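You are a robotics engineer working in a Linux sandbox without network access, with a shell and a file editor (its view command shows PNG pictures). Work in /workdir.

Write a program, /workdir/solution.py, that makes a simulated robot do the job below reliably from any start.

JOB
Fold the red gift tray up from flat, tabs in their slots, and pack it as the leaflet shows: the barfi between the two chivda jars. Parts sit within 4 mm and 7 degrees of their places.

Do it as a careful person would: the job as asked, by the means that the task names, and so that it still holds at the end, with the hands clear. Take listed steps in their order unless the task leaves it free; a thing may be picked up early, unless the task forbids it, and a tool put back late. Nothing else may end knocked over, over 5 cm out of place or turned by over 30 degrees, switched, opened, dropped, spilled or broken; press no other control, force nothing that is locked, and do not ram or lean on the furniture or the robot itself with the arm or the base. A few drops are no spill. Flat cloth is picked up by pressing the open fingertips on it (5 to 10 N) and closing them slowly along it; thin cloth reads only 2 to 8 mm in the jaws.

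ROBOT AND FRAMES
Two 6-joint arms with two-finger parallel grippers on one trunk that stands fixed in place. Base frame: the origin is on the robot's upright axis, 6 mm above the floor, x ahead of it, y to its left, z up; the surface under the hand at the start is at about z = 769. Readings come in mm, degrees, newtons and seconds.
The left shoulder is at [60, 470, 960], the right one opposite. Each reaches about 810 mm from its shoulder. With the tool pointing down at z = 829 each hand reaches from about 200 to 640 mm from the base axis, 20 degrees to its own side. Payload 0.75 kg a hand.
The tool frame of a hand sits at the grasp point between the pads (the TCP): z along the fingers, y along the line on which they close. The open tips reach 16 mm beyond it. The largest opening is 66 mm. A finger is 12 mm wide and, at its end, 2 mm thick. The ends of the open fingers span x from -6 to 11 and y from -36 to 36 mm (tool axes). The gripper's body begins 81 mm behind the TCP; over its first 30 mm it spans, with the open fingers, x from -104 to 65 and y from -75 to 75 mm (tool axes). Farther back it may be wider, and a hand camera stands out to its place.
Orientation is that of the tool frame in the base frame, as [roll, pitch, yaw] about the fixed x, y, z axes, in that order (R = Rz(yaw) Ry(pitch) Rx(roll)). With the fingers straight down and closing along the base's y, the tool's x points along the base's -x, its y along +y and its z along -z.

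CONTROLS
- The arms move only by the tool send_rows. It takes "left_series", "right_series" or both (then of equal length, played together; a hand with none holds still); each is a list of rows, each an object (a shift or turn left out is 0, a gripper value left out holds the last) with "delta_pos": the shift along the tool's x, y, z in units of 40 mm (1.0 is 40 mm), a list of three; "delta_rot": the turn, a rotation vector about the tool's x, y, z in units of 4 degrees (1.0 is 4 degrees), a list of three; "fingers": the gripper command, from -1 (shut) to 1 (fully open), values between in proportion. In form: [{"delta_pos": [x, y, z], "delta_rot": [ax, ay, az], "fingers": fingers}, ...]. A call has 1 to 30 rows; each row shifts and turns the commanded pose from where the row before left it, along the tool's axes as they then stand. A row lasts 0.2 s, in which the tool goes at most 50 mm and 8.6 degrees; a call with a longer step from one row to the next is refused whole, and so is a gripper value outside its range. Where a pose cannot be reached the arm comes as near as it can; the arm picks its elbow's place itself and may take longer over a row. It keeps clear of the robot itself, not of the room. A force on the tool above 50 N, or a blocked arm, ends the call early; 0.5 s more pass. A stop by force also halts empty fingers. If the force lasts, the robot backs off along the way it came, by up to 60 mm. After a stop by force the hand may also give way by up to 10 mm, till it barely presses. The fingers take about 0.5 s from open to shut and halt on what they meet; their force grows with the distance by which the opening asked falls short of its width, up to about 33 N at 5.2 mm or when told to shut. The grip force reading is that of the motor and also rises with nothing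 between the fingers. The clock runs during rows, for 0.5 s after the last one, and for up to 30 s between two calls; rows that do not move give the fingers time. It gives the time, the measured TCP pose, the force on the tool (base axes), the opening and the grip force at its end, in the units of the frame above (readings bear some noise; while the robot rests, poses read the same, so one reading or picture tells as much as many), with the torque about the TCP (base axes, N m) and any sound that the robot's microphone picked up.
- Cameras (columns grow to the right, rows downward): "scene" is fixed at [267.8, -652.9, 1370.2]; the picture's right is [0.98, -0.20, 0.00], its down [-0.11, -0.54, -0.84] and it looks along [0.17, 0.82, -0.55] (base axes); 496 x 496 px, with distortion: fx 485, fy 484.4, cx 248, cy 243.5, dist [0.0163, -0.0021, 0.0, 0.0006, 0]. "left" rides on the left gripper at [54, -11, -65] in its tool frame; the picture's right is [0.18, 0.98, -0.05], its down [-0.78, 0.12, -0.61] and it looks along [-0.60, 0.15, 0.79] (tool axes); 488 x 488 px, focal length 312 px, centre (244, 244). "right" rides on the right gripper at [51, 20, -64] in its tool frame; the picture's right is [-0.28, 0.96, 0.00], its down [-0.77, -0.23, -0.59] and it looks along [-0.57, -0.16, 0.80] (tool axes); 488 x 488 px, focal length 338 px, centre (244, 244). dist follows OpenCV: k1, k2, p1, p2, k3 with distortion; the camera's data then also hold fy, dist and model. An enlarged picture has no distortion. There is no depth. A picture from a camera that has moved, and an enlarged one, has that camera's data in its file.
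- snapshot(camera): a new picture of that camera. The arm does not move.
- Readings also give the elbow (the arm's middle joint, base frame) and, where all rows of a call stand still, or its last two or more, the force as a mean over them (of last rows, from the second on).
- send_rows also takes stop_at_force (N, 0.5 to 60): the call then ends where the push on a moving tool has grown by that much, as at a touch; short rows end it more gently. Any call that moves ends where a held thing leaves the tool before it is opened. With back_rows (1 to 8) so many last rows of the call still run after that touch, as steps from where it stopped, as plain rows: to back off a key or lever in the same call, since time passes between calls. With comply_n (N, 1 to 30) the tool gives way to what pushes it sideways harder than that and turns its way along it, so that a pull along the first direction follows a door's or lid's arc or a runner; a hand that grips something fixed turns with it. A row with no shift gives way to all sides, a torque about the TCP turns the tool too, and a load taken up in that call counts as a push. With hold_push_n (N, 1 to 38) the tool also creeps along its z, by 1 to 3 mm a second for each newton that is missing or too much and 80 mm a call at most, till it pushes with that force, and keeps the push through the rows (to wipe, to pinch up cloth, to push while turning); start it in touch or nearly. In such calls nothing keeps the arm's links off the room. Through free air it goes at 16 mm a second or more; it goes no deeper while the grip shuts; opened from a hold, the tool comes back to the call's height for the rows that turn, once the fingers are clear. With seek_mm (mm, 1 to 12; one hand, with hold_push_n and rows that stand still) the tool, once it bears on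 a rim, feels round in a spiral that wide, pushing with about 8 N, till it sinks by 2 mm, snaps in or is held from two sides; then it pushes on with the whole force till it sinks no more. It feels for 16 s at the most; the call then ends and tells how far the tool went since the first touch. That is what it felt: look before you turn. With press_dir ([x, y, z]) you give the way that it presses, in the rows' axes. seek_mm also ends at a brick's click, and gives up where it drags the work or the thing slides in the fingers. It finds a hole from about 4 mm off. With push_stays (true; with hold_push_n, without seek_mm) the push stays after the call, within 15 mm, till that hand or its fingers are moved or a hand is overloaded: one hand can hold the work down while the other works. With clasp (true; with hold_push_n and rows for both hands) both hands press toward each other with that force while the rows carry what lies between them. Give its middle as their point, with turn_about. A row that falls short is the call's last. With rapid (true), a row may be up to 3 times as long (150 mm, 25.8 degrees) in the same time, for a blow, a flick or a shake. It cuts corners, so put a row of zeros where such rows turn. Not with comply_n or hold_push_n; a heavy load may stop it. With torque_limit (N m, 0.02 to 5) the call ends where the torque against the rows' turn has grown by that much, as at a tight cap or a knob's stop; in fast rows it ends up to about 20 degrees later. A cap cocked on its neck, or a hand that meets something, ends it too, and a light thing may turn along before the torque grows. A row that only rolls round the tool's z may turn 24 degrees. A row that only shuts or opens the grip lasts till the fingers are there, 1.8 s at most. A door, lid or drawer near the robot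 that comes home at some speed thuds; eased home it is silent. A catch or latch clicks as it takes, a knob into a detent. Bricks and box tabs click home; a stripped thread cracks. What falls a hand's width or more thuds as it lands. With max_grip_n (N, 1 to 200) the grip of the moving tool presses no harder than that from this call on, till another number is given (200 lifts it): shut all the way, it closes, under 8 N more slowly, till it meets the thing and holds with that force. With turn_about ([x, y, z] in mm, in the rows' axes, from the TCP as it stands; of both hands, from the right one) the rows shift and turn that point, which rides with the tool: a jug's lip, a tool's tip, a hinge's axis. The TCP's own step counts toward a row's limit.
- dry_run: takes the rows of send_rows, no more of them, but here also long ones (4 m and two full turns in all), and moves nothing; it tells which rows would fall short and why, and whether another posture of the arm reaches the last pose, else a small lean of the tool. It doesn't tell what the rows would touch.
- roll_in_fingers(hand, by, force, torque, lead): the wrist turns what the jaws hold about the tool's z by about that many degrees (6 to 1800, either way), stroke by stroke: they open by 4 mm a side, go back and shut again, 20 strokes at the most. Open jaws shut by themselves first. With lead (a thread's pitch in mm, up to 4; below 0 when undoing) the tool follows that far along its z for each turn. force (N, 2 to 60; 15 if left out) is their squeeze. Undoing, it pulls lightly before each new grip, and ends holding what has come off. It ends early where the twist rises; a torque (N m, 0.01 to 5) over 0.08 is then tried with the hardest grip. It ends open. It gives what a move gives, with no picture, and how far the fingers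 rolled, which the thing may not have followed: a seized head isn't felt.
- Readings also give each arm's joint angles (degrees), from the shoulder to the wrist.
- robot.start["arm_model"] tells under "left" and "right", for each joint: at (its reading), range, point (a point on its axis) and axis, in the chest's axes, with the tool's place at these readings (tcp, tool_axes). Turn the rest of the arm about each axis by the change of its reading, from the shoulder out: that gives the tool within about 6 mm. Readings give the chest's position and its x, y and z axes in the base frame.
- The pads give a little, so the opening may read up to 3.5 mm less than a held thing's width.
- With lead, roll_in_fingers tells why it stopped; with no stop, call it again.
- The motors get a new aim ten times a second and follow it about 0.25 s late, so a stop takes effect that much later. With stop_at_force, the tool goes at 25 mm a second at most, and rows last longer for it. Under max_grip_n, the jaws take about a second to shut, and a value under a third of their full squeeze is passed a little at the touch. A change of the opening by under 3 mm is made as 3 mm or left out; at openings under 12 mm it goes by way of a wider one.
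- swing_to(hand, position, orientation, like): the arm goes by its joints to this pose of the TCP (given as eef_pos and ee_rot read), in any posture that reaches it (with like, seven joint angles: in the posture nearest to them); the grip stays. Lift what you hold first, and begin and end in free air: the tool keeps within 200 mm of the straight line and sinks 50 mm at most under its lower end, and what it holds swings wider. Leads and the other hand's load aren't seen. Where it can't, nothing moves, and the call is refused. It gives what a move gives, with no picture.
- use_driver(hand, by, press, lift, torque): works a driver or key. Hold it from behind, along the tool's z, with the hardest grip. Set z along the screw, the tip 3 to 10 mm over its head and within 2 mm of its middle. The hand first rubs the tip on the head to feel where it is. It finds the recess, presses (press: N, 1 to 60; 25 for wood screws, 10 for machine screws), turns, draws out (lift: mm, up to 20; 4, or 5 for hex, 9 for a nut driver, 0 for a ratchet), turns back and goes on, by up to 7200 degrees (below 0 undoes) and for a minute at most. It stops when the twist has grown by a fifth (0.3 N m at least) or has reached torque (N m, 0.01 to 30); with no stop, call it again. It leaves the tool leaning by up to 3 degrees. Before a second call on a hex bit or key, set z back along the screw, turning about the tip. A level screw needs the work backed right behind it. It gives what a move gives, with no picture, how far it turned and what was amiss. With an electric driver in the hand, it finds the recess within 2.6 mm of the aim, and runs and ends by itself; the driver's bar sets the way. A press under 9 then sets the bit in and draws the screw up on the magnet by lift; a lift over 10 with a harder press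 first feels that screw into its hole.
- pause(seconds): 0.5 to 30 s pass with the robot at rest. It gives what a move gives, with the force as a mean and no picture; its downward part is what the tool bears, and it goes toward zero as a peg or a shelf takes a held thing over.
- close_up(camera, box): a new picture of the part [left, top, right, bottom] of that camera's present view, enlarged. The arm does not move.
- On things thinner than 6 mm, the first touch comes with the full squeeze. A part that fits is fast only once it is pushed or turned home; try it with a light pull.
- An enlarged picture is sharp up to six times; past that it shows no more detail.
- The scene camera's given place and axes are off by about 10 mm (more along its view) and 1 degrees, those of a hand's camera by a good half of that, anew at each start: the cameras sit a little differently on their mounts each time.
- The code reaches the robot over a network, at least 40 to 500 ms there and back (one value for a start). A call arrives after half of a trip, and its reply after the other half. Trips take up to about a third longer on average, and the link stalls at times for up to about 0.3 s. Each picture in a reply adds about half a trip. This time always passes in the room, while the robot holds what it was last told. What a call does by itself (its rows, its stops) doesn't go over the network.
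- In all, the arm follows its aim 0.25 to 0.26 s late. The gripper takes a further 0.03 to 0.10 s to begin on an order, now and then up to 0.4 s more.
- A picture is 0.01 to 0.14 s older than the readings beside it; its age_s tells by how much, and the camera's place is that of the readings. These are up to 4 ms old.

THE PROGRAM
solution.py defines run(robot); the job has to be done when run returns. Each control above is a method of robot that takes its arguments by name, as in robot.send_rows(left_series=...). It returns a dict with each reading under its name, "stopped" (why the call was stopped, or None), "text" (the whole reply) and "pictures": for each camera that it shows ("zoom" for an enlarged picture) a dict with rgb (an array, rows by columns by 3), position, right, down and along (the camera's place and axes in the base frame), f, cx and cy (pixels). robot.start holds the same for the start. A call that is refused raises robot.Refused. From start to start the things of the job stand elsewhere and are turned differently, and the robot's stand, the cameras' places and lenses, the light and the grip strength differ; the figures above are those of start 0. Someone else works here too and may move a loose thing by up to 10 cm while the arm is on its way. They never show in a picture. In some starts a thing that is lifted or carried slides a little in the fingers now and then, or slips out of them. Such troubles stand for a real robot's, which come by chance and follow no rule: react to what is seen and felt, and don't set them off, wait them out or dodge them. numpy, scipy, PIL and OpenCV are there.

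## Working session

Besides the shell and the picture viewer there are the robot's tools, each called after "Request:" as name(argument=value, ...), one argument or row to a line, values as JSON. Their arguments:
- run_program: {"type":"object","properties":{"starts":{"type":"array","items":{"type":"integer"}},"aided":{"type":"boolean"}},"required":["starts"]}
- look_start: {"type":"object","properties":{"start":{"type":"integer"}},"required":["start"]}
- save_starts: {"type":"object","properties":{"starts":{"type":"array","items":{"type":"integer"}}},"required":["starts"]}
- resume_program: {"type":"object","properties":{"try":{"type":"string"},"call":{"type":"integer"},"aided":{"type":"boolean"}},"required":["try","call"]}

Start 0 reads:
time_s: 0.0
left_eef_pos: [334.1, 114.4, 1003.3]
left_ee_rot: [179.0, -0.8, 179.7]
left_force: [-0.5, 0.7, -0.6]
left_torque: [0.0, 0.0, -0.01]
left_grip_width: 66.0
left_finger_force: 0.0
left_joint angles: [52.3, 19.0, 0.0, 75.0, 0.1, 87.2, 52.0]
left_elbow: [154.0, 348.0, 1223.8]
right_eef_pos: [267.0, -110.8, 1083.1]
right_ee_rot: [-178.9, -0.7, -179.7]
right_force: [1.3, -0.1, -0.7]
right_torque: [-0.01, -0.02, 0.01]
right_grip_width: 66.0
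right_finger_force: 0.1
right_joint angles: [60.0, 12.4, 0.0, 69.5, 0.1, 99.5, 59.7]
right_elbow: [121.0, -363.9, 1239.9]
chest position: [-0.1, -0.0, 960.1]
chest axes: [[1.0, 0.0, 0.0], [0.0, 1.0, 0.0], [0.0, 0.0, 1.0]]
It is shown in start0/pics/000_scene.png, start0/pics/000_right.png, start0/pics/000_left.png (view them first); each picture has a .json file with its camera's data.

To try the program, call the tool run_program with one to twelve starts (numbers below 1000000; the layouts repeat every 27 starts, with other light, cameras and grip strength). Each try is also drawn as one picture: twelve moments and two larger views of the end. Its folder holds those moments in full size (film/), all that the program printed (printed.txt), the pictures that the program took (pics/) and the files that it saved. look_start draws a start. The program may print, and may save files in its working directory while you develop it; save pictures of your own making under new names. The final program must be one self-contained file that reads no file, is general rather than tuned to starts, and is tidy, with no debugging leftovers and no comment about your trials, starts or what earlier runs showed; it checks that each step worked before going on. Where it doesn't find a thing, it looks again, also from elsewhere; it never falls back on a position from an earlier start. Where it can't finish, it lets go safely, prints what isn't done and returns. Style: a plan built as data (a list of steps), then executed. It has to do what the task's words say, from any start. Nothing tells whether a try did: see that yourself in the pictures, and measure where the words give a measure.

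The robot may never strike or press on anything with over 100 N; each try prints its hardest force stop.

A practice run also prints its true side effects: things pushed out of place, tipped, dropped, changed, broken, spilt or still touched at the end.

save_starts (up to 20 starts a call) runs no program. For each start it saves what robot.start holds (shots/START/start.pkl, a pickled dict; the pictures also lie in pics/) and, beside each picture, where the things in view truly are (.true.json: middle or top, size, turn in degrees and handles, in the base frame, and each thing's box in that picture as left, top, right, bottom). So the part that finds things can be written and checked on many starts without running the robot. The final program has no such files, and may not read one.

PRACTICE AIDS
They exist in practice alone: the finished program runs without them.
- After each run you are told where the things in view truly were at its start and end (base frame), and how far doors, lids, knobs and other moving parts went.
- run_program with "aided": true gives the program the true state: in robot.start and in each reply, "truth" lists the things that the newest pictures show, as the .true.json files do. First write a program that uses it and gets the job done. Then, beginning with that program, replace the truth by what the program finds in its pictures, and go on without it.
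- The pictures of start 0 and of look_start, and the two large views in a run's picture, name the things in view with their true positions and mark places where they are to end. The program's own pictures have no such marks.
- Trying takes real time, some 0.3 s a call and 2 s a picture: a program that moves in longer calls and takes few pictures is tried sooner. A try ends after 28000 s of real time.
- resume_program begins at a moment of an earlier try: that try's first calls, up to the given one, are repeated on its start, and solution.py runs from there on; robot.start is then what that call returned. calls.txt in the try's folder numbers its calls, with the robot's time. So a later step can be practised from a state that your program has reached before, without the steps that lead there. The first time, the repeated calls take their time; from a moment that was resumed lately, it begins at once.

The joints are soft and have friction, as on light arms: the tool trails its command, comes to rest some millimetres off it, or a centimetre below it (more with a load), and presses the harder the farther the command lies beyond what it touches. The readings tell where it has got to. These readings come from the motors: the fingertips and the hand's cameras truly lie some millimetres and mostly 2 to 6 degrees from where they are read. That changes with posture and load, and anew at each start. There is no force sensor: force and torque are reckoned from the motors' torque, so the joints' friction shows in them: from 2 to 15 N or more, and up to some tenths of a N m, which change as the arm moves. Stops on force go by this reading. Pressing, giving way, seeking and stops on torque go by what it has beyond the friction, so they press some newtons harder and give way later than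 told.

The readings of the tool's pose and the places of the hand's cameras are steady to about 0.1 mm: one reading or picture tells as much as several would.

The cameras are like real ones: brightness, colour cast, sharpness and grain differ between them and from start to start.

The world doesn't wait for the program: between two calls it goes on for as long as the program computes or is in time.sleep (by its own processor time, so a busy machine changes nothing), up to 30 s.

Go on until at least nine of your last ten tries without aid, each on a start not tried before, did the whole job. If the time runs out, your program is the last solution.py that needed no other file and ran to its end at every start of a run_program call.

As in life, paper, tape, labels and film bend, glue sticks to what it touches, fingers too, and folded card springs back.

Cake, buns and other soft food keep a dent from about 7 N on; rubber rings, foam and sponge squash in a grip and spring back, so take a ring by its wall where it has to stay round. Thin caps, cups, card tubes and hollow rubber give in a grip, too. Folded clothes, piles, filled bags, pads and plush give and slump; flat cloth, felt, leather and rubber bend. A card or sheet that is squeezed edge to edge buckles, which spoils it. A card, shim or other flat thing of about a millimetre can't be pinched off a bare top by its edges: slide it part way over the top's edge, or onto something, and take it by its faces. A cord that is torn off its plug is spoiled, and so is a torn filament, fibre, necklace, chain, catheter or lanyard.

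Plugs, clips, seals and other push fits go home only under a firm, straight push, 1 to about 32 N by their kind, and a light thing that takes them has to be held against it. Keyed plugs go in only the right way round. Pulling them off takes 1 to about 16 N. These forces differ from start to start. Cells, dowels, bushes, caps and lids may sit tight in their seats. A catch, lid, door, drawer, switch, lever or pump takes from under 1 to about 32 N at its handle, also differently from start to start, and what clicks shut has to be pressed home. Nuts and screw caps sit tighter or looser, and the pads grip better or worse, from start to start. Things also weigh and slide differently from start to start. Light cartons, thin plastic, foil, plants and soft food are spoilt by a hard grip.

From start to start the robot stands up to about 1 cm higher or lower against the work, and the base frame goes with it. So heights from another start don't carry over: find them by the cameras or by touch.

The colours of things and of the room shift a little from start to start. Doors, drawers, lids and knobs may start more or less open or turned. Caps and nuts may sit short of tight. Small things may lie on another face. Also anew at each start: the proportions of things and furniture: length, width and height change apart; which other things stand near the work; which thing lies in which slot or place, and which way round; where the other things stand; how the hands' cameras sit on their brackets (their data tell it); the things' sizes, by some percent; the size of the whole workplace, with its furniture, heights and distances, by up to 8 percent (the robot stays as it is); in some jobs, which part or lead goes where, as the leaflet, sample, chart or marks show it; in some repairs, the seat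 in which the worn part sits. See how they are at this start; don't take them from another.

```bash
cd /workdir && ls -laR . | head -50 && cat start0/pics/*.json; nproc; free -g; python3 -c "import cv2, scipy, numpy; print(cv2.__version__, scipy.__version__, numpy.__version__)"
```

```text
.:
total 16
drwxr-xr-x  4 agent agent 4096 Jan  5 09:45 .
drwxr-xr-x 22 root  root  4096 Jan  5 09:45 ..
drwxr-xr-x  2 agent agent 4096 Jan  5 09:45 pics
drwxr-xr-x  3 agent agent 4096 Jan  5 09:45 start0

./pics:
total 8
drwxr-xr-x 2 agent agent 4096 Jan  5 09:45 .
drwxr-xr-x 4 agent agent 4096 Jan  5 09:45 ..

./start0:
total 12
drwxr-xr-x 3 agent agent 4096 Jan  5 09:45 .
drwxr-xr-x 4 agent agent 4096 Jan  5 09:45 ..
drwxr-xr-x 2 agent agent 4096 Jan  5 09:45 pics

./start0/pics:
total 996
drwxr-xr-x 2 agent agent   4096 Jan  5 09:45 .
drwxr-xr-x 3 agent agent   4096 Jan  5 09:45 ..
-rw-r--r-- 1 agent agent    194 Jan  1  1970 000_left.json
-rw-r--r-- 1 agent agent 328479 Jan  1  1970 000_left.png
-rw-r--r-- 1 agent agent    198 Jan  1  1970 000_right.json
-rw-r--r-- 1 agent agent 327727 Jan  1  1970 000_right.png
-rw-r--r-- 1 agent agent    272 Jan  1  1970 000_scene.json
-rw-r--r-- 1 agent agent 332337 Jan  1  1970 000_scene.png
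{"position": [280.4, 104.2, 1069.5], "right": [-0.1777, 0.9816, 0.069], "down": [0.7917, 0.101, 0.6024], "along": [0.5845, 0.1617, -0.7952], "f": 312.2, "cx": 244.0, "cy": 244.0, "age_s": 0.038}{"position": [216.0, -89.6, 1147.6], "right": [0.2739, 0.9616, -0.0177], "down": [0.7809, -0.2116, 0.5878], "along": [0.5614, -0.1748, -0.8089], "f": 338.3, "cx": 244.0, "cy": 244.0, "age_s": 0.027}{"position": [267.8, -652.9, 1370.2], "right": [0.9804, -0.1971, 0.0], "down": [-0.1076, -0.5354, -0.8377], "along": [0.1651, 0.8213, -0.5461], "f": 485.0, "cx": 248.0, "cy": 243.5, "fy": 484.4, "dist": [0.0163, -0.0021, 0.0, 0.0006, 0], "model": "radial", "age_s": 0.101}2
               total        used        free      shared  buff/cache   available
Mem:               3           0           3           0           0           3
Swap:              0           0           0
4.12.0 1.16.1 2.3.5
```

View /workdir/start0/pics/000_scene.png

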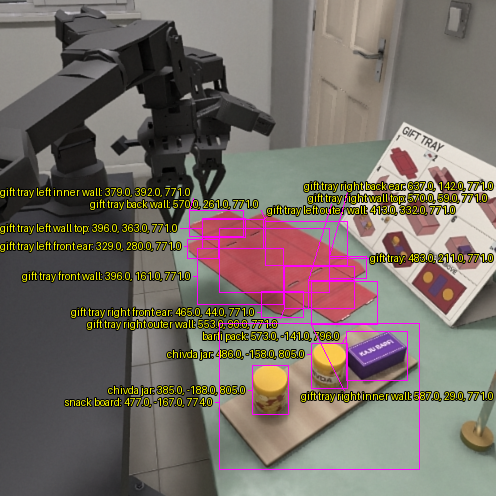

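View /workdir/start0/pics/000_left.png

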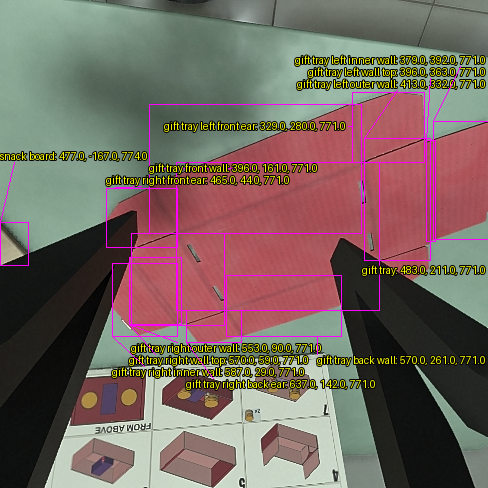

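View /workdir/start0/pics/000_right.png

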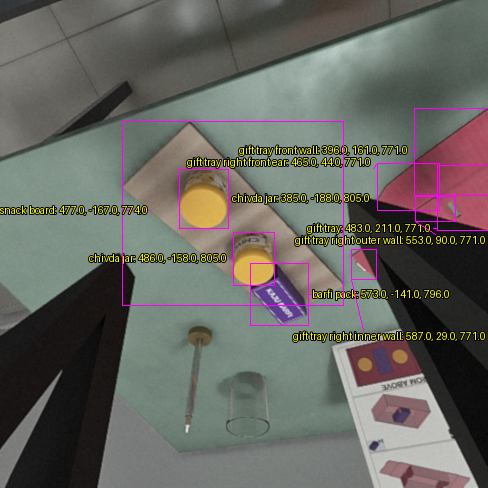

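Request:
save_starts(
  starts=[0,1,2,3,4,5,6,7,8,9,10,11,12,13,14,15,16,17,18,19],
)

```text
shots/0: start.pkl, pics/000_scene.true.json, pics/000_right.true.json, pics/000_left.true.json
shots/1: start.pkl, pics/000_scene.true.json, pics/000_right.true.json, pics/000_left.true.json
shots/2: start.pkl, pics/000_scene.true.json, pics/000_right.true.json, pics/000_left.true.json
shots/3: start.pkl, pics/000_scene.true.json, pics/000_right.true.json, pics/000_left.true.json
shots/4: start.pkl, pics/000_scene.true.json, pics/000_right.true.json, pics/000_left.true.json
shots/5: start.pkl, pics/000_scene.true.json, pics/000_right.true.json, pics/000_left.true.json
shots/6: start.pkl, pics/000_scene.true.json, pics/000_right.true.json, pics/000_left.true.json
shots/7: start.pkl, pics/000_scene.true.json, pics/000_right.true.json, pics/000_left.true.json
shots/8: start.pkl, pics/000_scene.true.json, pics/000_right.true.json, pics/000_left.true.json
shots/9: start.pkl, pics/000_scene.true.json, pics/000_right.true.json, pics/000_left.true.json
shots/10: start.pkl, pics/000_scene.true.json, pics/000_right.true.json, pics/000_left.true.json
shots/11: start.pkl, pics/000_scene.true.json, pics/000_right.true.json, pics/000_left.true.json
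shots/12: start.pkl, pics/000_scene.true.json, pics/000_right.true.json, pics/000_left.true.json
shots/13: start.pkl, pics/000_scene.true.json, pics/000_right.true.json, pics/000_left.true.json
shots/14: start.pkl, pics/000_scene.true.json, pics/000_right.true.json, pics/000_left.true.json
shots/15: start.pkl, pics/000_scene.true.json, pics/000_right.true.json, pics/000_left.true.json
shots/16: start.pkl, pics/000_scene.true.json, pics/000_right.true.json, pics/000_left.true.json
shots/17: start.pkl, pics/000_scene.true.json, pics/000_right.true.json, pics/000_left.true.json
shots/18: start.pkl, pics/000_scene.true.json, pics/000_right.true.json, pics/000_left.true.json
shots/19: start.pkl, pics/000_scene.true.json, pics/000_right.true.json, pics/000_left.true.json
```

```bash
cd /workdir && ls -R shots | head -30; cat shots/0/pics/*scene.true.json
```

```text
shots:
0
1
10
11
12
13
14
15
16
17
18
19
2
3
4
5
6
7
8
9

shots/0:
pics
start.pkl

shots/0/pics:
000_left.json
000_left.png
000_left.true.json
{"time_s": 0.0, "things": [{"name": "gift tray", "centre": [483.0, 211.0, 771.0], "size": [216.0, 138.0, 3.0], "yaw": -60.0, "tilt": 0, "foot_top_z": [769.0, 772.0], "box": [219, 228, 329, 292]}, {"name": "barfi pack", "centre": [573.0, -141.0, 796.0], "size": [90.0, 45.0, 32.0], "yaw": 17.0, "tilt": 0, "foot_top_z": [780.0, 812.0], "box": [346, 331, 407, 380]}, {"name": "chivda jar", "centre": [385.0, -188.0, 805.0], "size": [52.0, 52.0, 51.0], "yaw": 149.0, "tilt": 0, "foot_top_z": [780.0, 831.0], "box": [252, 365, 288, 414]}, {"name": "chivda jar", "centre": [486.0, -158.0, 805.0], "size": [52.0, 52.0, 51.0], "yaw": -61.0, "tilt": 0, "foot_top_z": [780.0, 831.0], "box": [311, 343, 347, 388]}, {"name": "gift tray front wall", "centre": [396.0, 161.0, 771.0], "moves": "turns",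 "axis": [-0.5, 0.87, 0.0], "pivot": [423.0, 177.0, 771.0], "now": 0.0, "shut_open": [90.0, 0.0], "box": [197, 248, 283, 304]}, {"name": "gift tray right front ear", "centre": [465.0, 44.0, 771.0], "handles": [[481.0, 23.0, 771.0]], "moves": "turns", "axis": [-0.87, -0.5, 0.0], "pivot": [447.0, 70.0, 771.0], "now": 0.0, "shut_open": [90.0, 0.0], "box": [261, 291, 303, 317]}, {"name": "gift tray left front ear", "centre": [329.0, 280.0, 771.0], "handles": [[320.0, 304.0, 771.0]], "moves": "turns", "axis": [0.87, 0.5, 0.0], "pivot": [343.0, 252.0, 771.0], "now": 0.0, "shut_open": [90.0, 0.0], "box": [187, 239, 218, 258]}, {"name": "gift tray right outer wall", "centre": [553.0, 90.0, 771.0], "moves": "turns", "axis": [-0.87, -0.5, 0.0], "pivot": [537.0, 117.0, 771.0], "now": 0.0, "shut_open": [90.0, 0.0], "box": [284, 266, 354, 308]}, {"name": "gift tray left outer wall", "centre": [413.0, 332.0, 771.0], "moves": "turns", "axis": [0.87, 0.5, 0.0], "pivot": [429.0, 305.0, 771.0], "now": 0.0, "shut_open": [90.0, 0.0], "box": [202, 219, 263, 248]}, {"name": "gift tray right wall top", "centre": [570.0, 59.0, 771.0], "moves": "turns", "axis": [-0.87, -0.5, 0.0], "pivot": [568.0, 62.0, 771.0], "now": 0.0, "shut_open": [90.0, 0.0], "box": [308, 280, 354, 308]}, {"name": "gift tray left wall top", "centre": [396.0, 363.0, 771.0], "moves": "turns", "axis": [0.87, 0.5, 0.0], "pivot": [398.0, 360.0, 771.0], "now": 0.0, "shut_open": [90.0, 0.0], "box": [202, 218, 245, 237]}, {"name": "gift tray right inner wall", "centre": [587.0, 29.0, 771.0], "handles": [[599.0, 9.0, 771.0]], "moves": "turns", "axis": [-0.87, -0.5, 0.0], "pivot": [572.0, 56.0, 771.0], "now": 0.0, "shut_open": [90.0, 0.0], "box": [311, 281, 377, 324]}, {"name": "gift tray back wall", "centre": [570.0, 261.0, 771.0],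 "moves": "turns", "axis": [0.5, -0.87, 0.0], "pivot": [543.0, 245.0, 771.0], "now": 0.0, "shut_open": [90.0, 0.0], "box": [265, 221, 347, 265]}, {"name": "gift tray left inner wall", "centre": [379.0, 392.0, 771.0], "handles": [[367.0, 413.0, 771.0]], "moves": "turns", "axis": [0.87, 0.5, 0.0], "pivot": [394.0, 365.0, 771.0], "now": 0.0, "shut_open": [90.0, 0.0], "box": [189, 210, 243, 236]}, {"name": "snack board", "centre": [477.0, -167.0, 774.0], "size": [120.0, 320.0, 11.0], "yaw": -65.0, "tilt": 0, "foot_top_z": [769.0, 780.0], "box": [219, 323, 419, 469]}, {"name": "gift tray right back ear", "centre": [637.0, 142.0, 771.0], "handles": [[646.0, 118.0, 771.0]], "moves": "turns", "axis": [-0.87, -0.5, 0.0], "pivot": [623.0, 170.0, 771.0], "now": 0.0, "shut_open": [90.0, 0.0], "box": [329, 256, 366, 278]}]}
```

```bash
cd /workdir && cat > summ.py <<'E'
import json,sys,glob,numpy as np
def things(s):
    d={}
    for c in ['scene','left','right']:
        for t in json.load(open(f'shots/{s}/pics/000_{c}.true.json'))['things']:
            k=t['name']
            if k=='chivda jar': k+=str(t['centre'][0])
            d[k]=t
    return d
if __name__=='__main__':
  for s in sorted(int(x.split('/')[1]) for x in glob.glob('shots/*')):
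    d=things(s)
    print('==',s)
    for k,t in d.items():
        if 'size' in t: print('  ',k,t.get('centre'),t['size'],t['yaw'],t['foot_top_z'])
E
python3 summ.py; python3 -c "
import pickle
d=pickle.load(open('shots/0/start.pkl','rb'))
for k,v in d.items():
    if k!='pictures': print(k,v)
print(d['pictures']['scene'].keys())
"
python3 -c "
from PIL import Image
W=Image.new('RGB',(496*4,496*3))
for i in range(12):
    W.paste(Image.open(f'/workdir/shots/{i}/pics/000_scene.png'),(496*(i%4),496*(i//4)))
W.save('/workdir/pics/m0.png')
"
```

```text
== 0
   gift tray [483.0, 211.0, 771.0] [216.0, 138.0, 3.0] -60.0 [769.0, 772.0]
   barfi pack [573.0, -141.0, 796.0] [90.0, 45.0, 32.0] 17.0 [780.0, 812.0]
   chivda jar385.0 [385.0, -188.0, 805.0] [52.0, 52.0, 51.0] 149.0 [780.0, 831.0]
   chivda jar486.0 [486.0, -158.0, 805.0] [52.0, 52.0, 51.0] -61.0 [780.0, 831.0]
   snack board [477.0, -167.0, 774.0] [120.0, 320.0, 11.0] -65.0 [769.0, 780.0]
== 1
   gift tray [449.0, 283.0, 783.0] [216.0, 138.0, 3.0] -101.0 [781.0, 784.0]
   barfi pack [541.0, -59.0, 808.0] [90.0, 45.0, 32.0] 122.0 [792.0, 824.0]
   chivda jar371.0 [371.0, -60.0, 817.0] [52.0, 52.0, 51.0] 83.0 [792.0, 843.0]
   chivda jar447.0 [447.0, -70.0, 817.0] [52.0, 52.0, 51.0] 178.0 [792.0, 843.0]
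   snack board [446.0, -80.0, 787.0] [141.0, 301.0, 10.0] -87.0 [781.0, 792.0]
== 2
   gift tray [487.0, 83.0, 810.0] [216.0, 138.0, 3.0] -110.0 [808.0, 811.0]
   barfi pack [656.0, -256.0, 835.0] [90.0, 45.0, 32.0] 7.0 [819.0, 851.0]
   chivda jar461.0 [461.0, -238.0, 844.0] [52.0, 52.0, 51.0] -94.0 [819.0, 870.0]
   chivda jar546.0 [546.0, -239.0, 844.0] [52.0, 52.0, 51.0] -97.0 [819.0, 870.0]
   snack board [562.0, -249.0, 813.0] [137.0, 312.0, 11.0] -99.0 [808.0, 819.0]
== 3
   gift tray [374.0, 204.0, 729.0] [216.0, 138.0, 3.0] -81.0 [728.0, 731.0]
   barfi pack [502.0, -153.0, 754.0] [90.0, 45.0, 32.0] -178.0 [738.0, 770.0]
   chivda jar320.0 [320.0, -140.0, 764.0] [52.0, 52.0, 51.0] 36.0 [738.0, 789.0]
   chivda jar393.0 [393.0, -166.0, 764.0] [52.0, 52.0, 51.0] -110.0 [738.0, 789.0]
   snack board [395.0, -151.0, 733.0] [138.0, 318.0, 11.0] -95.0 [728.0, 738.0]
== 4
   gift tray [508.0, 225.0, 785.0] [216.0, 138.0, 3.0] -105.0 [783.0, 786.0]
   barfi pack [573.0, -138.0, 810.0] [90.0, 45.0, 32.0] -155.0 [794.0, 826.0]
   chivda jar395.0 [395.0, -116.0, 820.0] [52.0, 52.0, 51.0] -92.0 [794.0, 845.0]
   chivda jar475.0 [475.0, -145.0, 820.0] [52.0, 52.0, 51.0] 41.0 [794.0, 845.0]
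   snack board [481.0, -121.0, 789.0] [129.0, 297.0, 11.0] -94.0 [783.0, 794.0]
== 5
   gift tray [470.0, 201.0, 740.0] [216.0, 138.0, 3.0] -126.0 [739.0, 742.0]
   barfi pack [539.0, -169.0, 765.0] [90.0, 45.0, 32.0] -174.0 [749.0, 781.0]
   chivda jar369.0 [369.0, -225.0, 775.0] [52.0, 52.0, 51.0] -156.0 [749.0, 800.0]
   chivda jar463.0 [463.0, -217.0, 775.0] [52.0, 52.0, 51.0] -34.0 [749.0, 800.0]
   snack board [468.0, -204.0, 744.0] [140.0, 331.0, 10.0] -86.0 [739.0, 749.0]
== 6
   gift tray [396.0, 333.0, 751.0] [216.0, 138.0, 3.0] -86.0 [750.0, 753.0]
   barfi pack [534.0, 7.0, 775.0] [90.0, 45.0, 32.0] -173.0 [759.0, 791.0]
   chivda jar381.0 [381.0, -123.0, 785.0] [52.0, 52.0, 51.0] 45.0 [759.0, 810.0]
   chivda jar447.0 [447.0, -74.0, 785.0] [52.0, 52.0, 51.0] -130.0 [759.0, 810.0]
   snack board [471.0, -65.0, 754.0] [133.0, 306.0, 10.0] -57.0 [750.0, 759.0]
== 7
   gift tray [423.0, 322.0, 777.0] [216.0, 138.0, 3.0] -89.0 [776.0, 779.0]
   barfi pack [606.0, -58.0, 802.0] [90.0, 45.0, 32.0] 19.0 [786.0, 818.0]
   chivda jar440.0 [440.0, 0.0, 811.0] [52.0, 52.0, 51.0] 123.0 [786.0, 837.0]
   chivda jar505.0 [505.0, -27.0, 811.0] [52.0, 52.0, 51.0] 100.0 [786.0, 837.0]
   snack board [518.0, -19.0, 781.0] [133.0, 301.0, 10.0] -98.0 [776.0, 786.0]
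== 8
   gift tray [477.0, 176.0, 801.0] [216.0, 138.0, 3.0] -90.0 [799.0, 802.0]
   barfi pack [691.0, -263.0, 826.0] [90.0, 45.0, 32.0] 165.0 [810.0, 842.0]
   chivda jar491.0 [491.0, -208.0, 835.0] [52.0, 52.0, 51.0] -50.0 [810.0, 861.0]
   chivda jar605.0 [605.0, -262.0, 835.0] [52.0, 52.0, 51.0] -161.0 [810.0, 861.0]
== 9
   gift tray [536.0, 257.0, 791.0] [216.0, 138.0, 3.0] -90.0 [790.0, 793.0]
   barfi pack [571.0, -112.0, 816.0] [90.0, 45.0, 32.0] 95.0 [800.0, 832.0]
   chivda jar398.0 [398.0, -152.0, 826.0] [52.0, 52.0, 51.0] 54.0 [800.0, 851.0]
   chivda jar492.0 [492.0, -140.0, 826.0] [52.0, 52.0, 51.0] -45.0 [800.0, 851.0]
   snack board [476.0, -141.0, 795.0] [129.0, 304.0, 11.0] -74.0 [790.0, 801.0]
   kitchen roll [710.0, -314.0, 905.0] [112.0, 112.0, 230.0] -81.0 [790.0, 1020.0]
== 10
   gift tray [350.0, 280.0, 736.0] [216.0, 138.0, 3.0] -85.0 [735.0, 738.0]
   barfi pack [477.0, -129.0, 761.0] [90.0, 45.0, 32.0] 75.0 [745.0, 777.0]
   chivda jar313.0 [313.0, -127.0, 770.0] [52.0, 52.0, 51.0] 35.0 [745.0, 796.0]
   chivda jar383.0 [383.0, -149.0, 770.0] [52.0, 52.0, 51.0] -172.0 [745.0, 796.0]
   snack board [385.0, -134.0, 740.0] [130.0, 310.0, 10.0] -92.0 [735.0, 745.0]
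== 11
   gift tray [406.0, 153.0, 753.0] [216.0, 138.0, 3.0] -93.0 [752.0, 755.0]
   barfi pack [543.0, -216.0, 777.0] [90.0, 45.0, 32.0] -152.0 [761.0, 793.0]
   chivda jar364.0 [364.0, -210.0, 787.0] [52.0, 52.0, 51.0] 124.0 [761.0, 812.0]
   chivda jar440.0 [440.0, -227.0, 787.0] [52.0, 52.0, 51.0] -78.0 [761.0, 812.0]
   snack board [441.0, -240.0, 757.0] [121.0, 303.0, 10.0] -86.0 [752.0, 761.0]
== 12
   gift tray [523.0, 208.0, 794.0] [216.0, 138.0, 3.0] -72.0 [792.0, 795.0]
   barfi pack [664.0, -114.0, 818.0] [90.0, 45.0, 32.0] -134.0 [802.0, 834.0]
   chivda jar460.0 [460.0, -116.0, 828.0] [52.0, 52.0, 51.0] 102.0 [802.0, 853.0]
   chivda jar566.0 [566.0, -144.0, 828.0] [52.0, 52.0, 51.0] -145.0 [802.0, 853.0]
   snack board [558.0, -133.0, 797.0] [129.0, 319.0, 10.0] -89.0 [792.0, 802.0]
== 13
   gift tray [478.0, 247.0, 732.0] [216.0, 138.0, 3.0] -103.0 [731.0, 734.0]
   barfi pack [477.0, -123.0, 757.0] [90.0, 45.0, 32.0] -20.0 [741.0, 773.0]
   chivda jar311.0 [311.0, -110.0, 767.0] [52.0, 52.0, 51.0] 45.0 [741.0, 792.0]
   chivda jar385.0 [385.0, -140.0, 767.0] [52.0, 52.0, 51.0] 164.0 [741.0, 792.0]
   snack board [397.0, -136.0, 736.0] [122.0, 307.0, 10.0] -92.0 [731.0, 741.0]
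   gift tray leaflet [714.0, 93.0, 870.0] [401.0, 181.0, 279.0] -109.0 [731.0, 1010.0]
== 14
   gift tray [508.0, 221.0, 774.0] [216.0, 138.0, 3.0] -77.0 [773.0, 776.0]
   barfi pack [641.0, -188.0, 799.0] [90.0, 45.0, 32.0] 82.0 [783.0, 815.0]
   chivda jar456.0 [456.0, -132.0, 809.0] [52.0, 52.0, 51.0] 121.0 [783.0, 834.0]
   chivda jar553.0 [553.0, -167.0, 809.0] [52.0, 52.0, 51.0] -53.0 [783.0, 834.0]
   snack board [547.0, -138.0, 778.0] [129.0, 315.0, 10.0] -109.0 [773.0, 783.0]
   kitchen roll [593.0, -403.0, 888.0] [112.0, 112.0, 230.0] 167.0 [773.0, 1003.0]
== 15
   gift tray [485.0, 193.0, 757.0] [216.0, 138.0, 3.0] -86.0 [755.0, 758.0]
   barfi pack [569.0, -113.0, 782.0] [90.0, 45.0, 32.0] 26.0 [766.0, 798.0]
   chivda jar393.0 [393.0, -209.0, 791.0] [52.0, 52.0, 51.0] 164.0 [766.0, 817.0]
   chivda jar465.0 [465.0, -155.0, 791.0] [52.0, 52.0, 51.0] 149.0 [766.0, 817.0]
   snack board [451.0, -160.0, 761.0] [129.0, 344.0, 10.0] -76.0 [755.0, 766.0]
   kitchen roll [649.0, -371.0, 870.0] [112.0, 112.0, 230.0] -1.0 [755.0, 985.0]
== 16
   gift tray [325.0, 264.0, 731.0] [216.0, 138.0, 3.0] -87.0 [730.0, 733.0]
   barfi pack [534.0, -114.0, 755.0] [90.0, 45.0, 32.0] -124.0 [739.0, 771.0]
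   chivda jar362.0 [362.0, -111.0, 765.0] [52.0, 52.0, 51.0] 133.0 [739.0, 790.0]
   chivda jar442.0 [442.0, -100.0, 765.0] [52.0, 52.0, 51.0] 131.0 [739.0, 790.0]
   snack board [443.0, -111.0, 735.0] [132.0, 321.0, 10.0] -85.0 [730.0, 739.0]
== 17
   gift tray [482.0, 194.0, 753.0] [216.0, 138.0, 3.0] -91.0 [752.0, 755.0]
   barfi pack [560.0, -170.0, 778.0] [90.0, 45.0, 32.0] 130.0 [762.0, 794.0]
   chivda jar363.0 [363.0, -205.0, 788.0] [52.0, 52.0, 51.0] -173.0 [762.0, 813.0]
   chivda jar454.0 [454.0, -179.0, 788.0] [52.0, 52.0, 51.0] 179.0 [762.0, 813.0]
   snack board [470.0, -195.0, 757.0] [125.0, 313.0, 11.0] -80.0 [752.0, 762.0]
== 18
   gift tray [434.0, 182.0, 745.0] [216.0, 138.0, 3.0] -93.0 [743.0, 746.0]
   barfi pack [447.0, -146.0, 770.0] [90.0, 45.0, 32.0] -76.0 [754.0, 786.0]
   chivda jar258.0 [258.0, -175.0, 779.0] [52.0, 52.0, 51.0] -47.0 [754.0, 805.0]
   chivda jar378.0 [378.0, -151.0, 779.0] [52.0, 52.0, 51.0] -28.0 [754.0, 805.0]
   snack board [365.0, -170.0, 748.0] [122.0, 314.0, 11.0] -76.0 [743.0, 754.0]
   press plunger [598.0, -332.0, 837.0] [43.0, 43.0, 187.0] -136.0 [743.0, 930.0]
== 19
   gift tray [464.0, 315.0, 800.0] [216.0, 138.0, 3.0] -53.0 [799.0, 802.0]
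   barfi pack [575.0, -93.0, 825.0] [90.0, 45.0, 32.0] 11.0 [809.0, 841.0]
   chivda jar353.0 [353.0, -160.0, 834.0] [52.0, 52.0, 51.0] 167.0 [809.0, 860.0]
   chivda jar492.0 [492.0, -120.0, 834.0] [52.0, 52.0, 51.0] 1.0 [809.0, 860.0]
stopped None
text time_s: 0.0
left_eef_pos: [334.1, 114.4, 1003.3]
left_ee_rot: [179.0, -0.8, 179.7]
left_force: [-0.5, 0.7, -0.6]
left_torque: [0.0, 0.0, -0.01]
left_grip_width: 66.0
left_finger_force: 0.0
left_joint angles: [52.3, 19.0, 0.0, 75.0, 0.1, 87.2, 52.0]
left_elbow: [154.0, 348.0, 1223.8]
right_eef_pos: [267.0, -110.8, 1083.1]
right_ee_rot: [-178.9, -0.7, -179.7]
right_force: [1.3, -0.1, -0.7]
right_torque: [-0.01, -0.02, 0.01]
right_grip_width: 66.0
right_finger_force: 0.1
right_joint angles: [60.0, 12.4, 0.0, 69.5, 0.1, 99.5, 59.7]
right_elbow: [121.0, -363.9, 1239.9]
chest position: [-0.1, -0.0, 960.1]
chest axes: [[1.0, 0.0, 0.0], [0.0, 1.0, 0.0], [0.0, 0.0, 1.0]]
time_s 0.0
left_eef_pos [334.1, 114.4, 1003.3]
left_ee_rot [179.0, -0.8, 179.7]
left_force [-0.5, 0.7, -0.6]
left_torque [0.0, 0.0, -0.01]
left_grip_width 66.0
left_finger_force 0.0
left_joint angles [52.3, 19.0, 0.0, 75.0, 0.1, 87.2, 52.0]
left_elbow [154.0, 348.0, 1223.8]
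right_eef_pos [267.0, -110.8, 1083.1]
right_ee_rot [-178.9, -0.7, -179.7]
right_force [1.3, -0.1, -0.7]
right_torque [-0.01, -0.02, 0.01]
right_grip_width 66.0
right_finger_force 0.1
right_joint angles [60.0, 12.4, 0.0, 69.5, 0.1, 99.5, 59.7]
right_elbow [121.0, -363.9, 1239.9]
chest position [-0.1, -0.0, 960.1]
chest axes [[1.0, 0.0, 0.0], [0.0, 1.0, 0.0], [0.0, 0.0, 1.0]]
arm_model {'left': {'at': [52.34, 19.0, 0.0, 75.03, 0.06, 87.24, 51.96], 'range': [[-175.0, 175.0], [-104.0, 70.0], [0.0, 0.0], [2.0, 178.0], [-175.0, 175.0], [-105.0, 126.0], [-175.0, 175.0]], 'point': [[60.0, 470.0, -48.1], [60.0, 470.0, 0.0], [60.0, 470.0, 0.0], [154.1, 348.1, 264.3], [276.0, 190.2, 250.2], [336.9, 111.2, 243.1], [335.4, 113.0, 138.4]], 'axis': [[0.0, 0.0, -1.0], [0.7916, 0.611, 0.0], [0.0, 0.0, 0.0], [0.7916, 0.611, 0.0], [-0.6095, 0.7897, 0.0704], [0.7916, 0.6111, -0.0011], [0.0145, -0.017, 0.9998]], 'slides': [False, False, False, False, False, False, False], 'tcp': [334.1, 114.6, 43.4], 'tool_axes': [[-0.9999, 0.0056, 0.0138], [0.0058, 0.9998, 0.017], [-0.0137, 0.017, -0.9998]]}, 'right': {'at': [60.0, 12.37, 0.0, 69.48, 0.12, 99.51, 59.7], 'range': [[-175.0, 175.0], [-104.0, 70.0], [0.0, 0.0], [2.0, 178.0], [-175.0, 175.0], [-105.0, 126.0], [-175.0, 175.0]], 'point': [[60.0, -470.0, -48.0], [60.0, -470.0, 0.0], [60.0, -470.0, 0.0], [121.2, -364.0, 280.3], [220.2, -192.5, 308.6], [269.7, -106.8, 322.8], [268.2, -108.8, 218.1]], 'axis': [[0.0, 0.0, 1.0], [-0.8661, 0.4999, 0.0], [0.0, 0.0, 0.0], [-0.8661, 0.4999, 0.0], [0.4949, 0.8573, 0.1418], [-0.8662, 0.4997, 0.0021], [-0.0136, -0.0195, -0.9997]], 'slides': [False, False, False, False, False, False, False], 'tcp': [267.0, -110.7, 123.1], 'tool_axes': [[-0.9999, -0.0047, 0.0129], [-0.0049, 0.9998, -0.0194], [-0.0128, -0.0195, -0.9997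]]}}
dict_keys(['position', 'right', 'down', 'along', 'f', 'cx', 'cy', 'fy', 'dist', 'model', 'age_s', 'rgb'])
```

View /workdir/pics/m0.png

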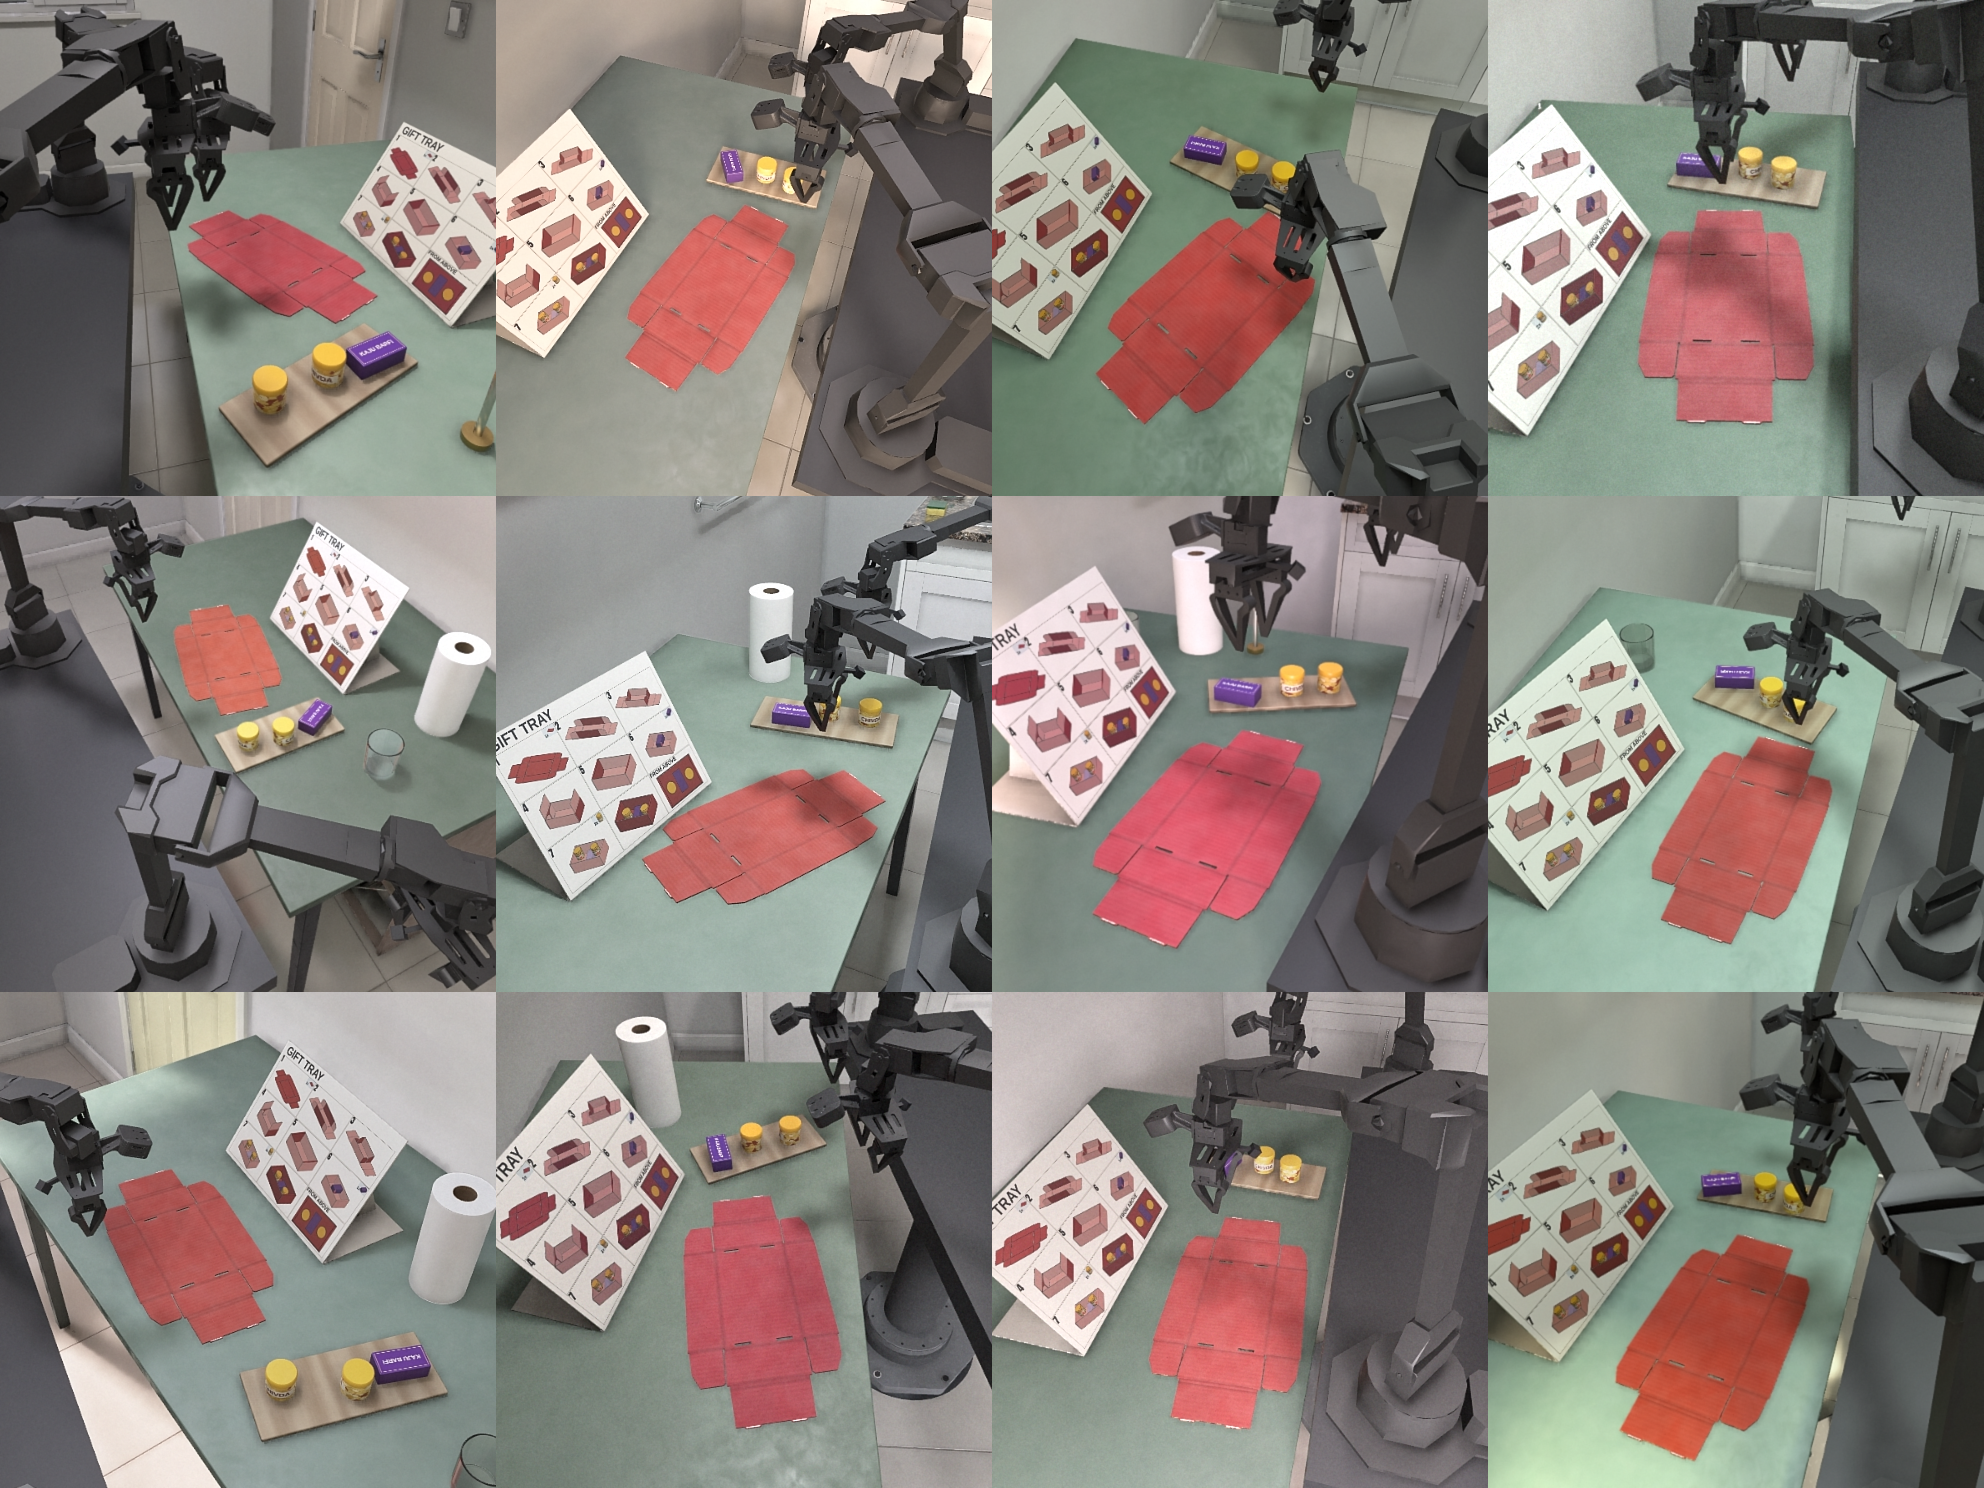

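```bash
cd /workdir && cat > solution.py <<'E'
def run(robot):
    print([k for k in dir(robot) if not k.startswith('_')])
    for box in [[220,40,420,280],[255,45,345,135],[320,80,410,170],[230,110,320,200],[290,140,390,240],[90,165,285,360],[150,260,280,360],[20,90,170,250]]:
        r=robot.close_up(camera='scene',box=box)
        print(r['text'], {k:(v if k!='rgb' else v.shape) for k,v in r['pictures']['zoom'].items()})
    r=robot.snapshot(camera='left')
    print(r.keys())
    r=robot.send_rows(left_series=[{'delta_pos':[0,0,0.5]}])
    print(r.keys(), r['text'], r['pictures'].keys())
    print(r.get('truth'))
    r=robot.pause(seconds=0.5)
    print(r.keys(), r['text'], r['pictures'].keys())
    r=robot.dry_run(left_series=[{'delta_pos':[0,0,0.5]}])
    print(r)
E
```

```text
(no output)
```

Request:
run_program(
  starts=[8],
  aided=true,
)

```text
start 8: the program ran to its end; ended at 6 s after 12 calls; force stops 0; side effects: none; picture: runs/002_start8/film.png
truly, at the start (base frame, mm): gift tray middle [477.0, 176.0, 801.0], turned -90.0 degrees; barfi pack middle [691.0, -263.0, 826.0], turned 165.0 degrees; chivda jar middle [491.0, -208.0, 835.0], turned -50.0 degrees; chivda jar middle [605.0, -262.0, 835.0], turned -161.0 degrees; gift tray right front ear middle [377.0, 40.0, 801.0], turned to 0.0 degrees (shut 90.0, open 0.0); gift tray front wall middle [376.0, 176.0, 801.0], turned to 0.0 degrees (shut 90.0, open 0.0); gift tray right outer wall middle [476.0, 36.0, 801.0], turned to 0.0 degrees (shut 90.0, open 0.0); gift tray right wall top middle [476.0, 1.0, 801.0], turned to 0.0 degrees (shut 90.0, open 0.0); gift tray right inner wall middle [476.0, -33.0, 801.0], turned to 0.0 degrees (shut 90.0, open 0.0); gift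 tray left front ear middle [378.0, 312.0, 801.0], turned to 0.0 degrees (shut 90.0, open 0.0); gift tray right back ear middle [575.0, 39.0, 801.0], turned to 0.0 degrees (shut 90.0, open 0.0); gift tray back wall middle [577.0, 175.0, 801.0], turned to 0.0 degrees (shut 90.0, open 0.0); gift tray left outer wall middle [478.0, 316.0, 801.0], turned to 0.0 degrees (shut 90.0, open 0.0); gift tray left wall top middle [478.0, 351.0, 801.0], turned to 0.0 degrees (shut 90.0, open 0.0)
truly, at the end (base frame, mm): gift tray middle [477.0, 176.0, 801.0], turned -90.0 degrees; barfi pack middle [691.0, -263.0, 826.0], turned 165.0 degrees; chivda jar middle [491.0, -208.0, 835.0], turned -50.0 degrees; chivda jar middle [605.0, -262.0, 835.0], turned -161.0 degrees; gift tray right front ear middle [377.0, 40.0, 801.0], turned to 0.0 degrees (shut 90.0, open 0.0); gift tray front wall middle [376.0, 176.0, 801.0], turned to 0.0 degrees (shut 90.0, open 0.0); gift tray right outer wall middle [476.0, 36.0, 801.0], turned to 0.0 degrees (shut 90.0, open 0.0); gift tray right wall top middle [476.0, 1.0, 801.0], turned to 0.0 degrees (shut 90.0, open 0.0); gift tray right inner wall middle [476.0, -33.0, 801.0], turned to 0.0 degrees (shut 90.0, open 0.0); gift tray left front ear middle [378.0, 312.0, 801.0], turned to 0.0 degrees (shut 90.0, open 0.0); gift tray right back ear middle [575.0, 39.0, 801.0], turned to 0.0 degrees (shut 90.0, open 0.0); gift tray back wall middle [577.0, 175.0, 801.0], turned to 0.0 degrees (shut 90.0, open 0.0); gift tray left outer wall middle [478.0, 316.0, 801.0], turned to 0.0 degrees (shut 90.0, open 0.0); gift tray left wall top middle [478.0, 351.0, 801.0], turned to 0.0 degrees (shut 90.0, open 0.0)
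truly, parts that move: gift tray right front ear turns from 90 (shut) to 0 (open) degrees: 0 at the start, 0 to 0 on the way, 0 at the end; gift tray front wall turns from 90 (shut) to 0 (open) degrees: 0 at the start, 0 to 0 on the way, 0 at the end; gift tray right outer wall turns from 90 (shut) to 0 (open) degrees: 0 at the start, 0 to 0 on the way, 0 at the end; gift tray right wall top turns from 90 (shut) to 0 (open) degrees: 0 at the start, 0 to 0 on the way, 0 at the end; gift tray right inner wall turns from 90 (shut) to 0 (open) degrees: 0 at the start, 0 to 0 on the way, 0 at the end; gift tray left front ear turns from 90 (shut) to 0 (open) degrees: 0 at the start, 0 to 0 on the way, 0 at the end; gift tray right back ear turns from 90 (shut) to 0 (open) degrees: 0 at the start, 0 to 0 on the way, 0 at the end; gift tray back wall turns from 90 (shut) to 0 (open) degrees: 0 at the start, 0 to 0 on the way, 0 at the end
0, 138.0, 3.0], 'yaw': -90.0, 'tilt': 0, 'foot_top_z': [799.0, 802.0]}, {'name': 'barfi pack', 'centre': [691.0, -263.0, 826.0], 'size': [90.0, 45.0, 32.0], 'yaw': 165.0, 'tilt': 0, 'foot_top_z': [810.0, 842.0]}, {'name': 'chivda jar', 'centre': [491.0, -208.0, 835.0], 'size': [52.0, 52.0, 51.0], 'yaw': -50.0, 'tilt': 0, 'foot_top_z': [810.0, 861.0]}, {'name': 'chivda jar', 'centre': [605.0, -262.0, 835.0], 'size': [52.0, 52.0, 51.0], 'yaw': -161.0, 'tilt': 0, 'foot_top_z': [810.0, 861.0]}, {'name': 'gift tray right front ear', 'centre': [377.0, 40.0, 801.0], 'handles': [[381.0, 14.0, 801.0]], 'moves': 'turns', 'axis': [-1.0, 0.01, 0.0], 'pivot': [375.0, 71.0, 801.0], 'now': 0.0, 'shut_open': [90.0, 0.0]}, {'name': 'gift tray front wall', 'centre': [376.0, 176.0, 801.0], 'moves': 'turns', 'axis': [0.01, 1.0, 0.0], 'pivot': [408.0, 176.0, 801.0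], 'now': 0.0, 'shut_open': [90.0, 0.0]}, {'name': 'gift tray right outer wall', 'centre': [476.0, 36.0, 801.0], 'moves': 'turns', 'axis': [-1.0, 0.01, 0.0], 'pivot': [476.0, 67.0, 801.0], 'now': 0.0, 'shut_open': [90.0, 0.0]}, {'name': 'gift tray right wall top', 'centre': [476.0, 1.0, 801.0], 'moves': 'turns', 'axis': [-1.0, 0.01, 0.0], 'pivot': [476.0, 4.0, 801.0], 'now': 0.0, 'shut_open': [90.0, 0.0]}, {'name': 'gift tray right inner wall', 'centre': [476.0, -33.0, 801.0], 'handles': [[475.0, -57.0, 801.0]], 'moves': 'turns', 'axis': [-1.0, 0.01, 0.0], 'pivot': [476.0, -2.0, 801.0], 'now': 0.0, 'shut_open': [90.0, 0.0]}, {'name': 'gift tray left front ear', 'centre': [378.0, 312.0, 801.0], 'handles': [[383.0, 338.0, 801.0]], 'moves': 'turns', 'axis': [1.0, -0.01, 0.0], 'pivot': [376.0, 281.0, 801.0], 'now': 0.0, 'shut_open': [90.0, 0.0]}, {'name': 'gift tray right back ear', 'centre': [575.0, 39.0, 801.0], 'handles': [[571.0, 13.0, 801.0]], 'moves': 'turns', 'axis': [-1.0, 0.01, 0.0], 'pivot': [577.0, 70.0, 801.0], 'now': 0.0, 'shut_open': [90.0, 0.0]}, {'name': 'gift tray back wall', 'centre': [577.0, 175.0, 801.0], 'moves': 'turns', 'axis': [-0.01, -1.0, 0.0], 'pivot': [546.0, 175.0, 801.0], 'now': 0.0, 'shut_open': [90.0, 0.0]}, {'name': 'gift tray left outer wall', 'centre': [478.0, 316.0, 801.0], 'moves': 'turns', 'axis': [1.0, -0.01, 0.0], 'pivot': [477.0, 284.0, 801.0], 'now': 0.0, 'shut_open': [90.0, 0.0]}, {'name': 'gift tray left wall top', 'centre': [478.0, 351.0, 801.0], 'moves': 'turns', 'axis': [1.0, -0.01, 0.0], 'pivot': [478.0, 347.0, 801.0], 'now': 0.0, 'shut_open': [90.0, 0.0]}], 'pictures': {}}
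```

Request:
save_starts(
  starts=[20,21,22,23,24,25,26],
)

```text
shots/20: start.pkl, pics/000_scene.true.json, pics/000_right.true.json, pics/000_left.true.json
shots/21: start.pkl, pics/000_scene.true.json, pics/000_right.true.json, pics/000_left.true.json
shots/22: start.pkl, pics/000_scene.true.json, pics/000_right.true.json, pics/000_left.true.json
shots/23: start.pkl, pics/000_scene.true.json, pics/000_right.true.json, pics/000_left.true.json
shots/24: start.pkl, pics/000_scene.true.json, pics/000_right.true.json, pics/000_left.true.json
shots/25: start.pkl, pics/000_scene.true.json, pics/000_right.true.json, pics/000_left.true.json
shots/26: start.pkl, pics/000_scene.true.json, pics/000_right.true.json, pics/000_left.true.json
```

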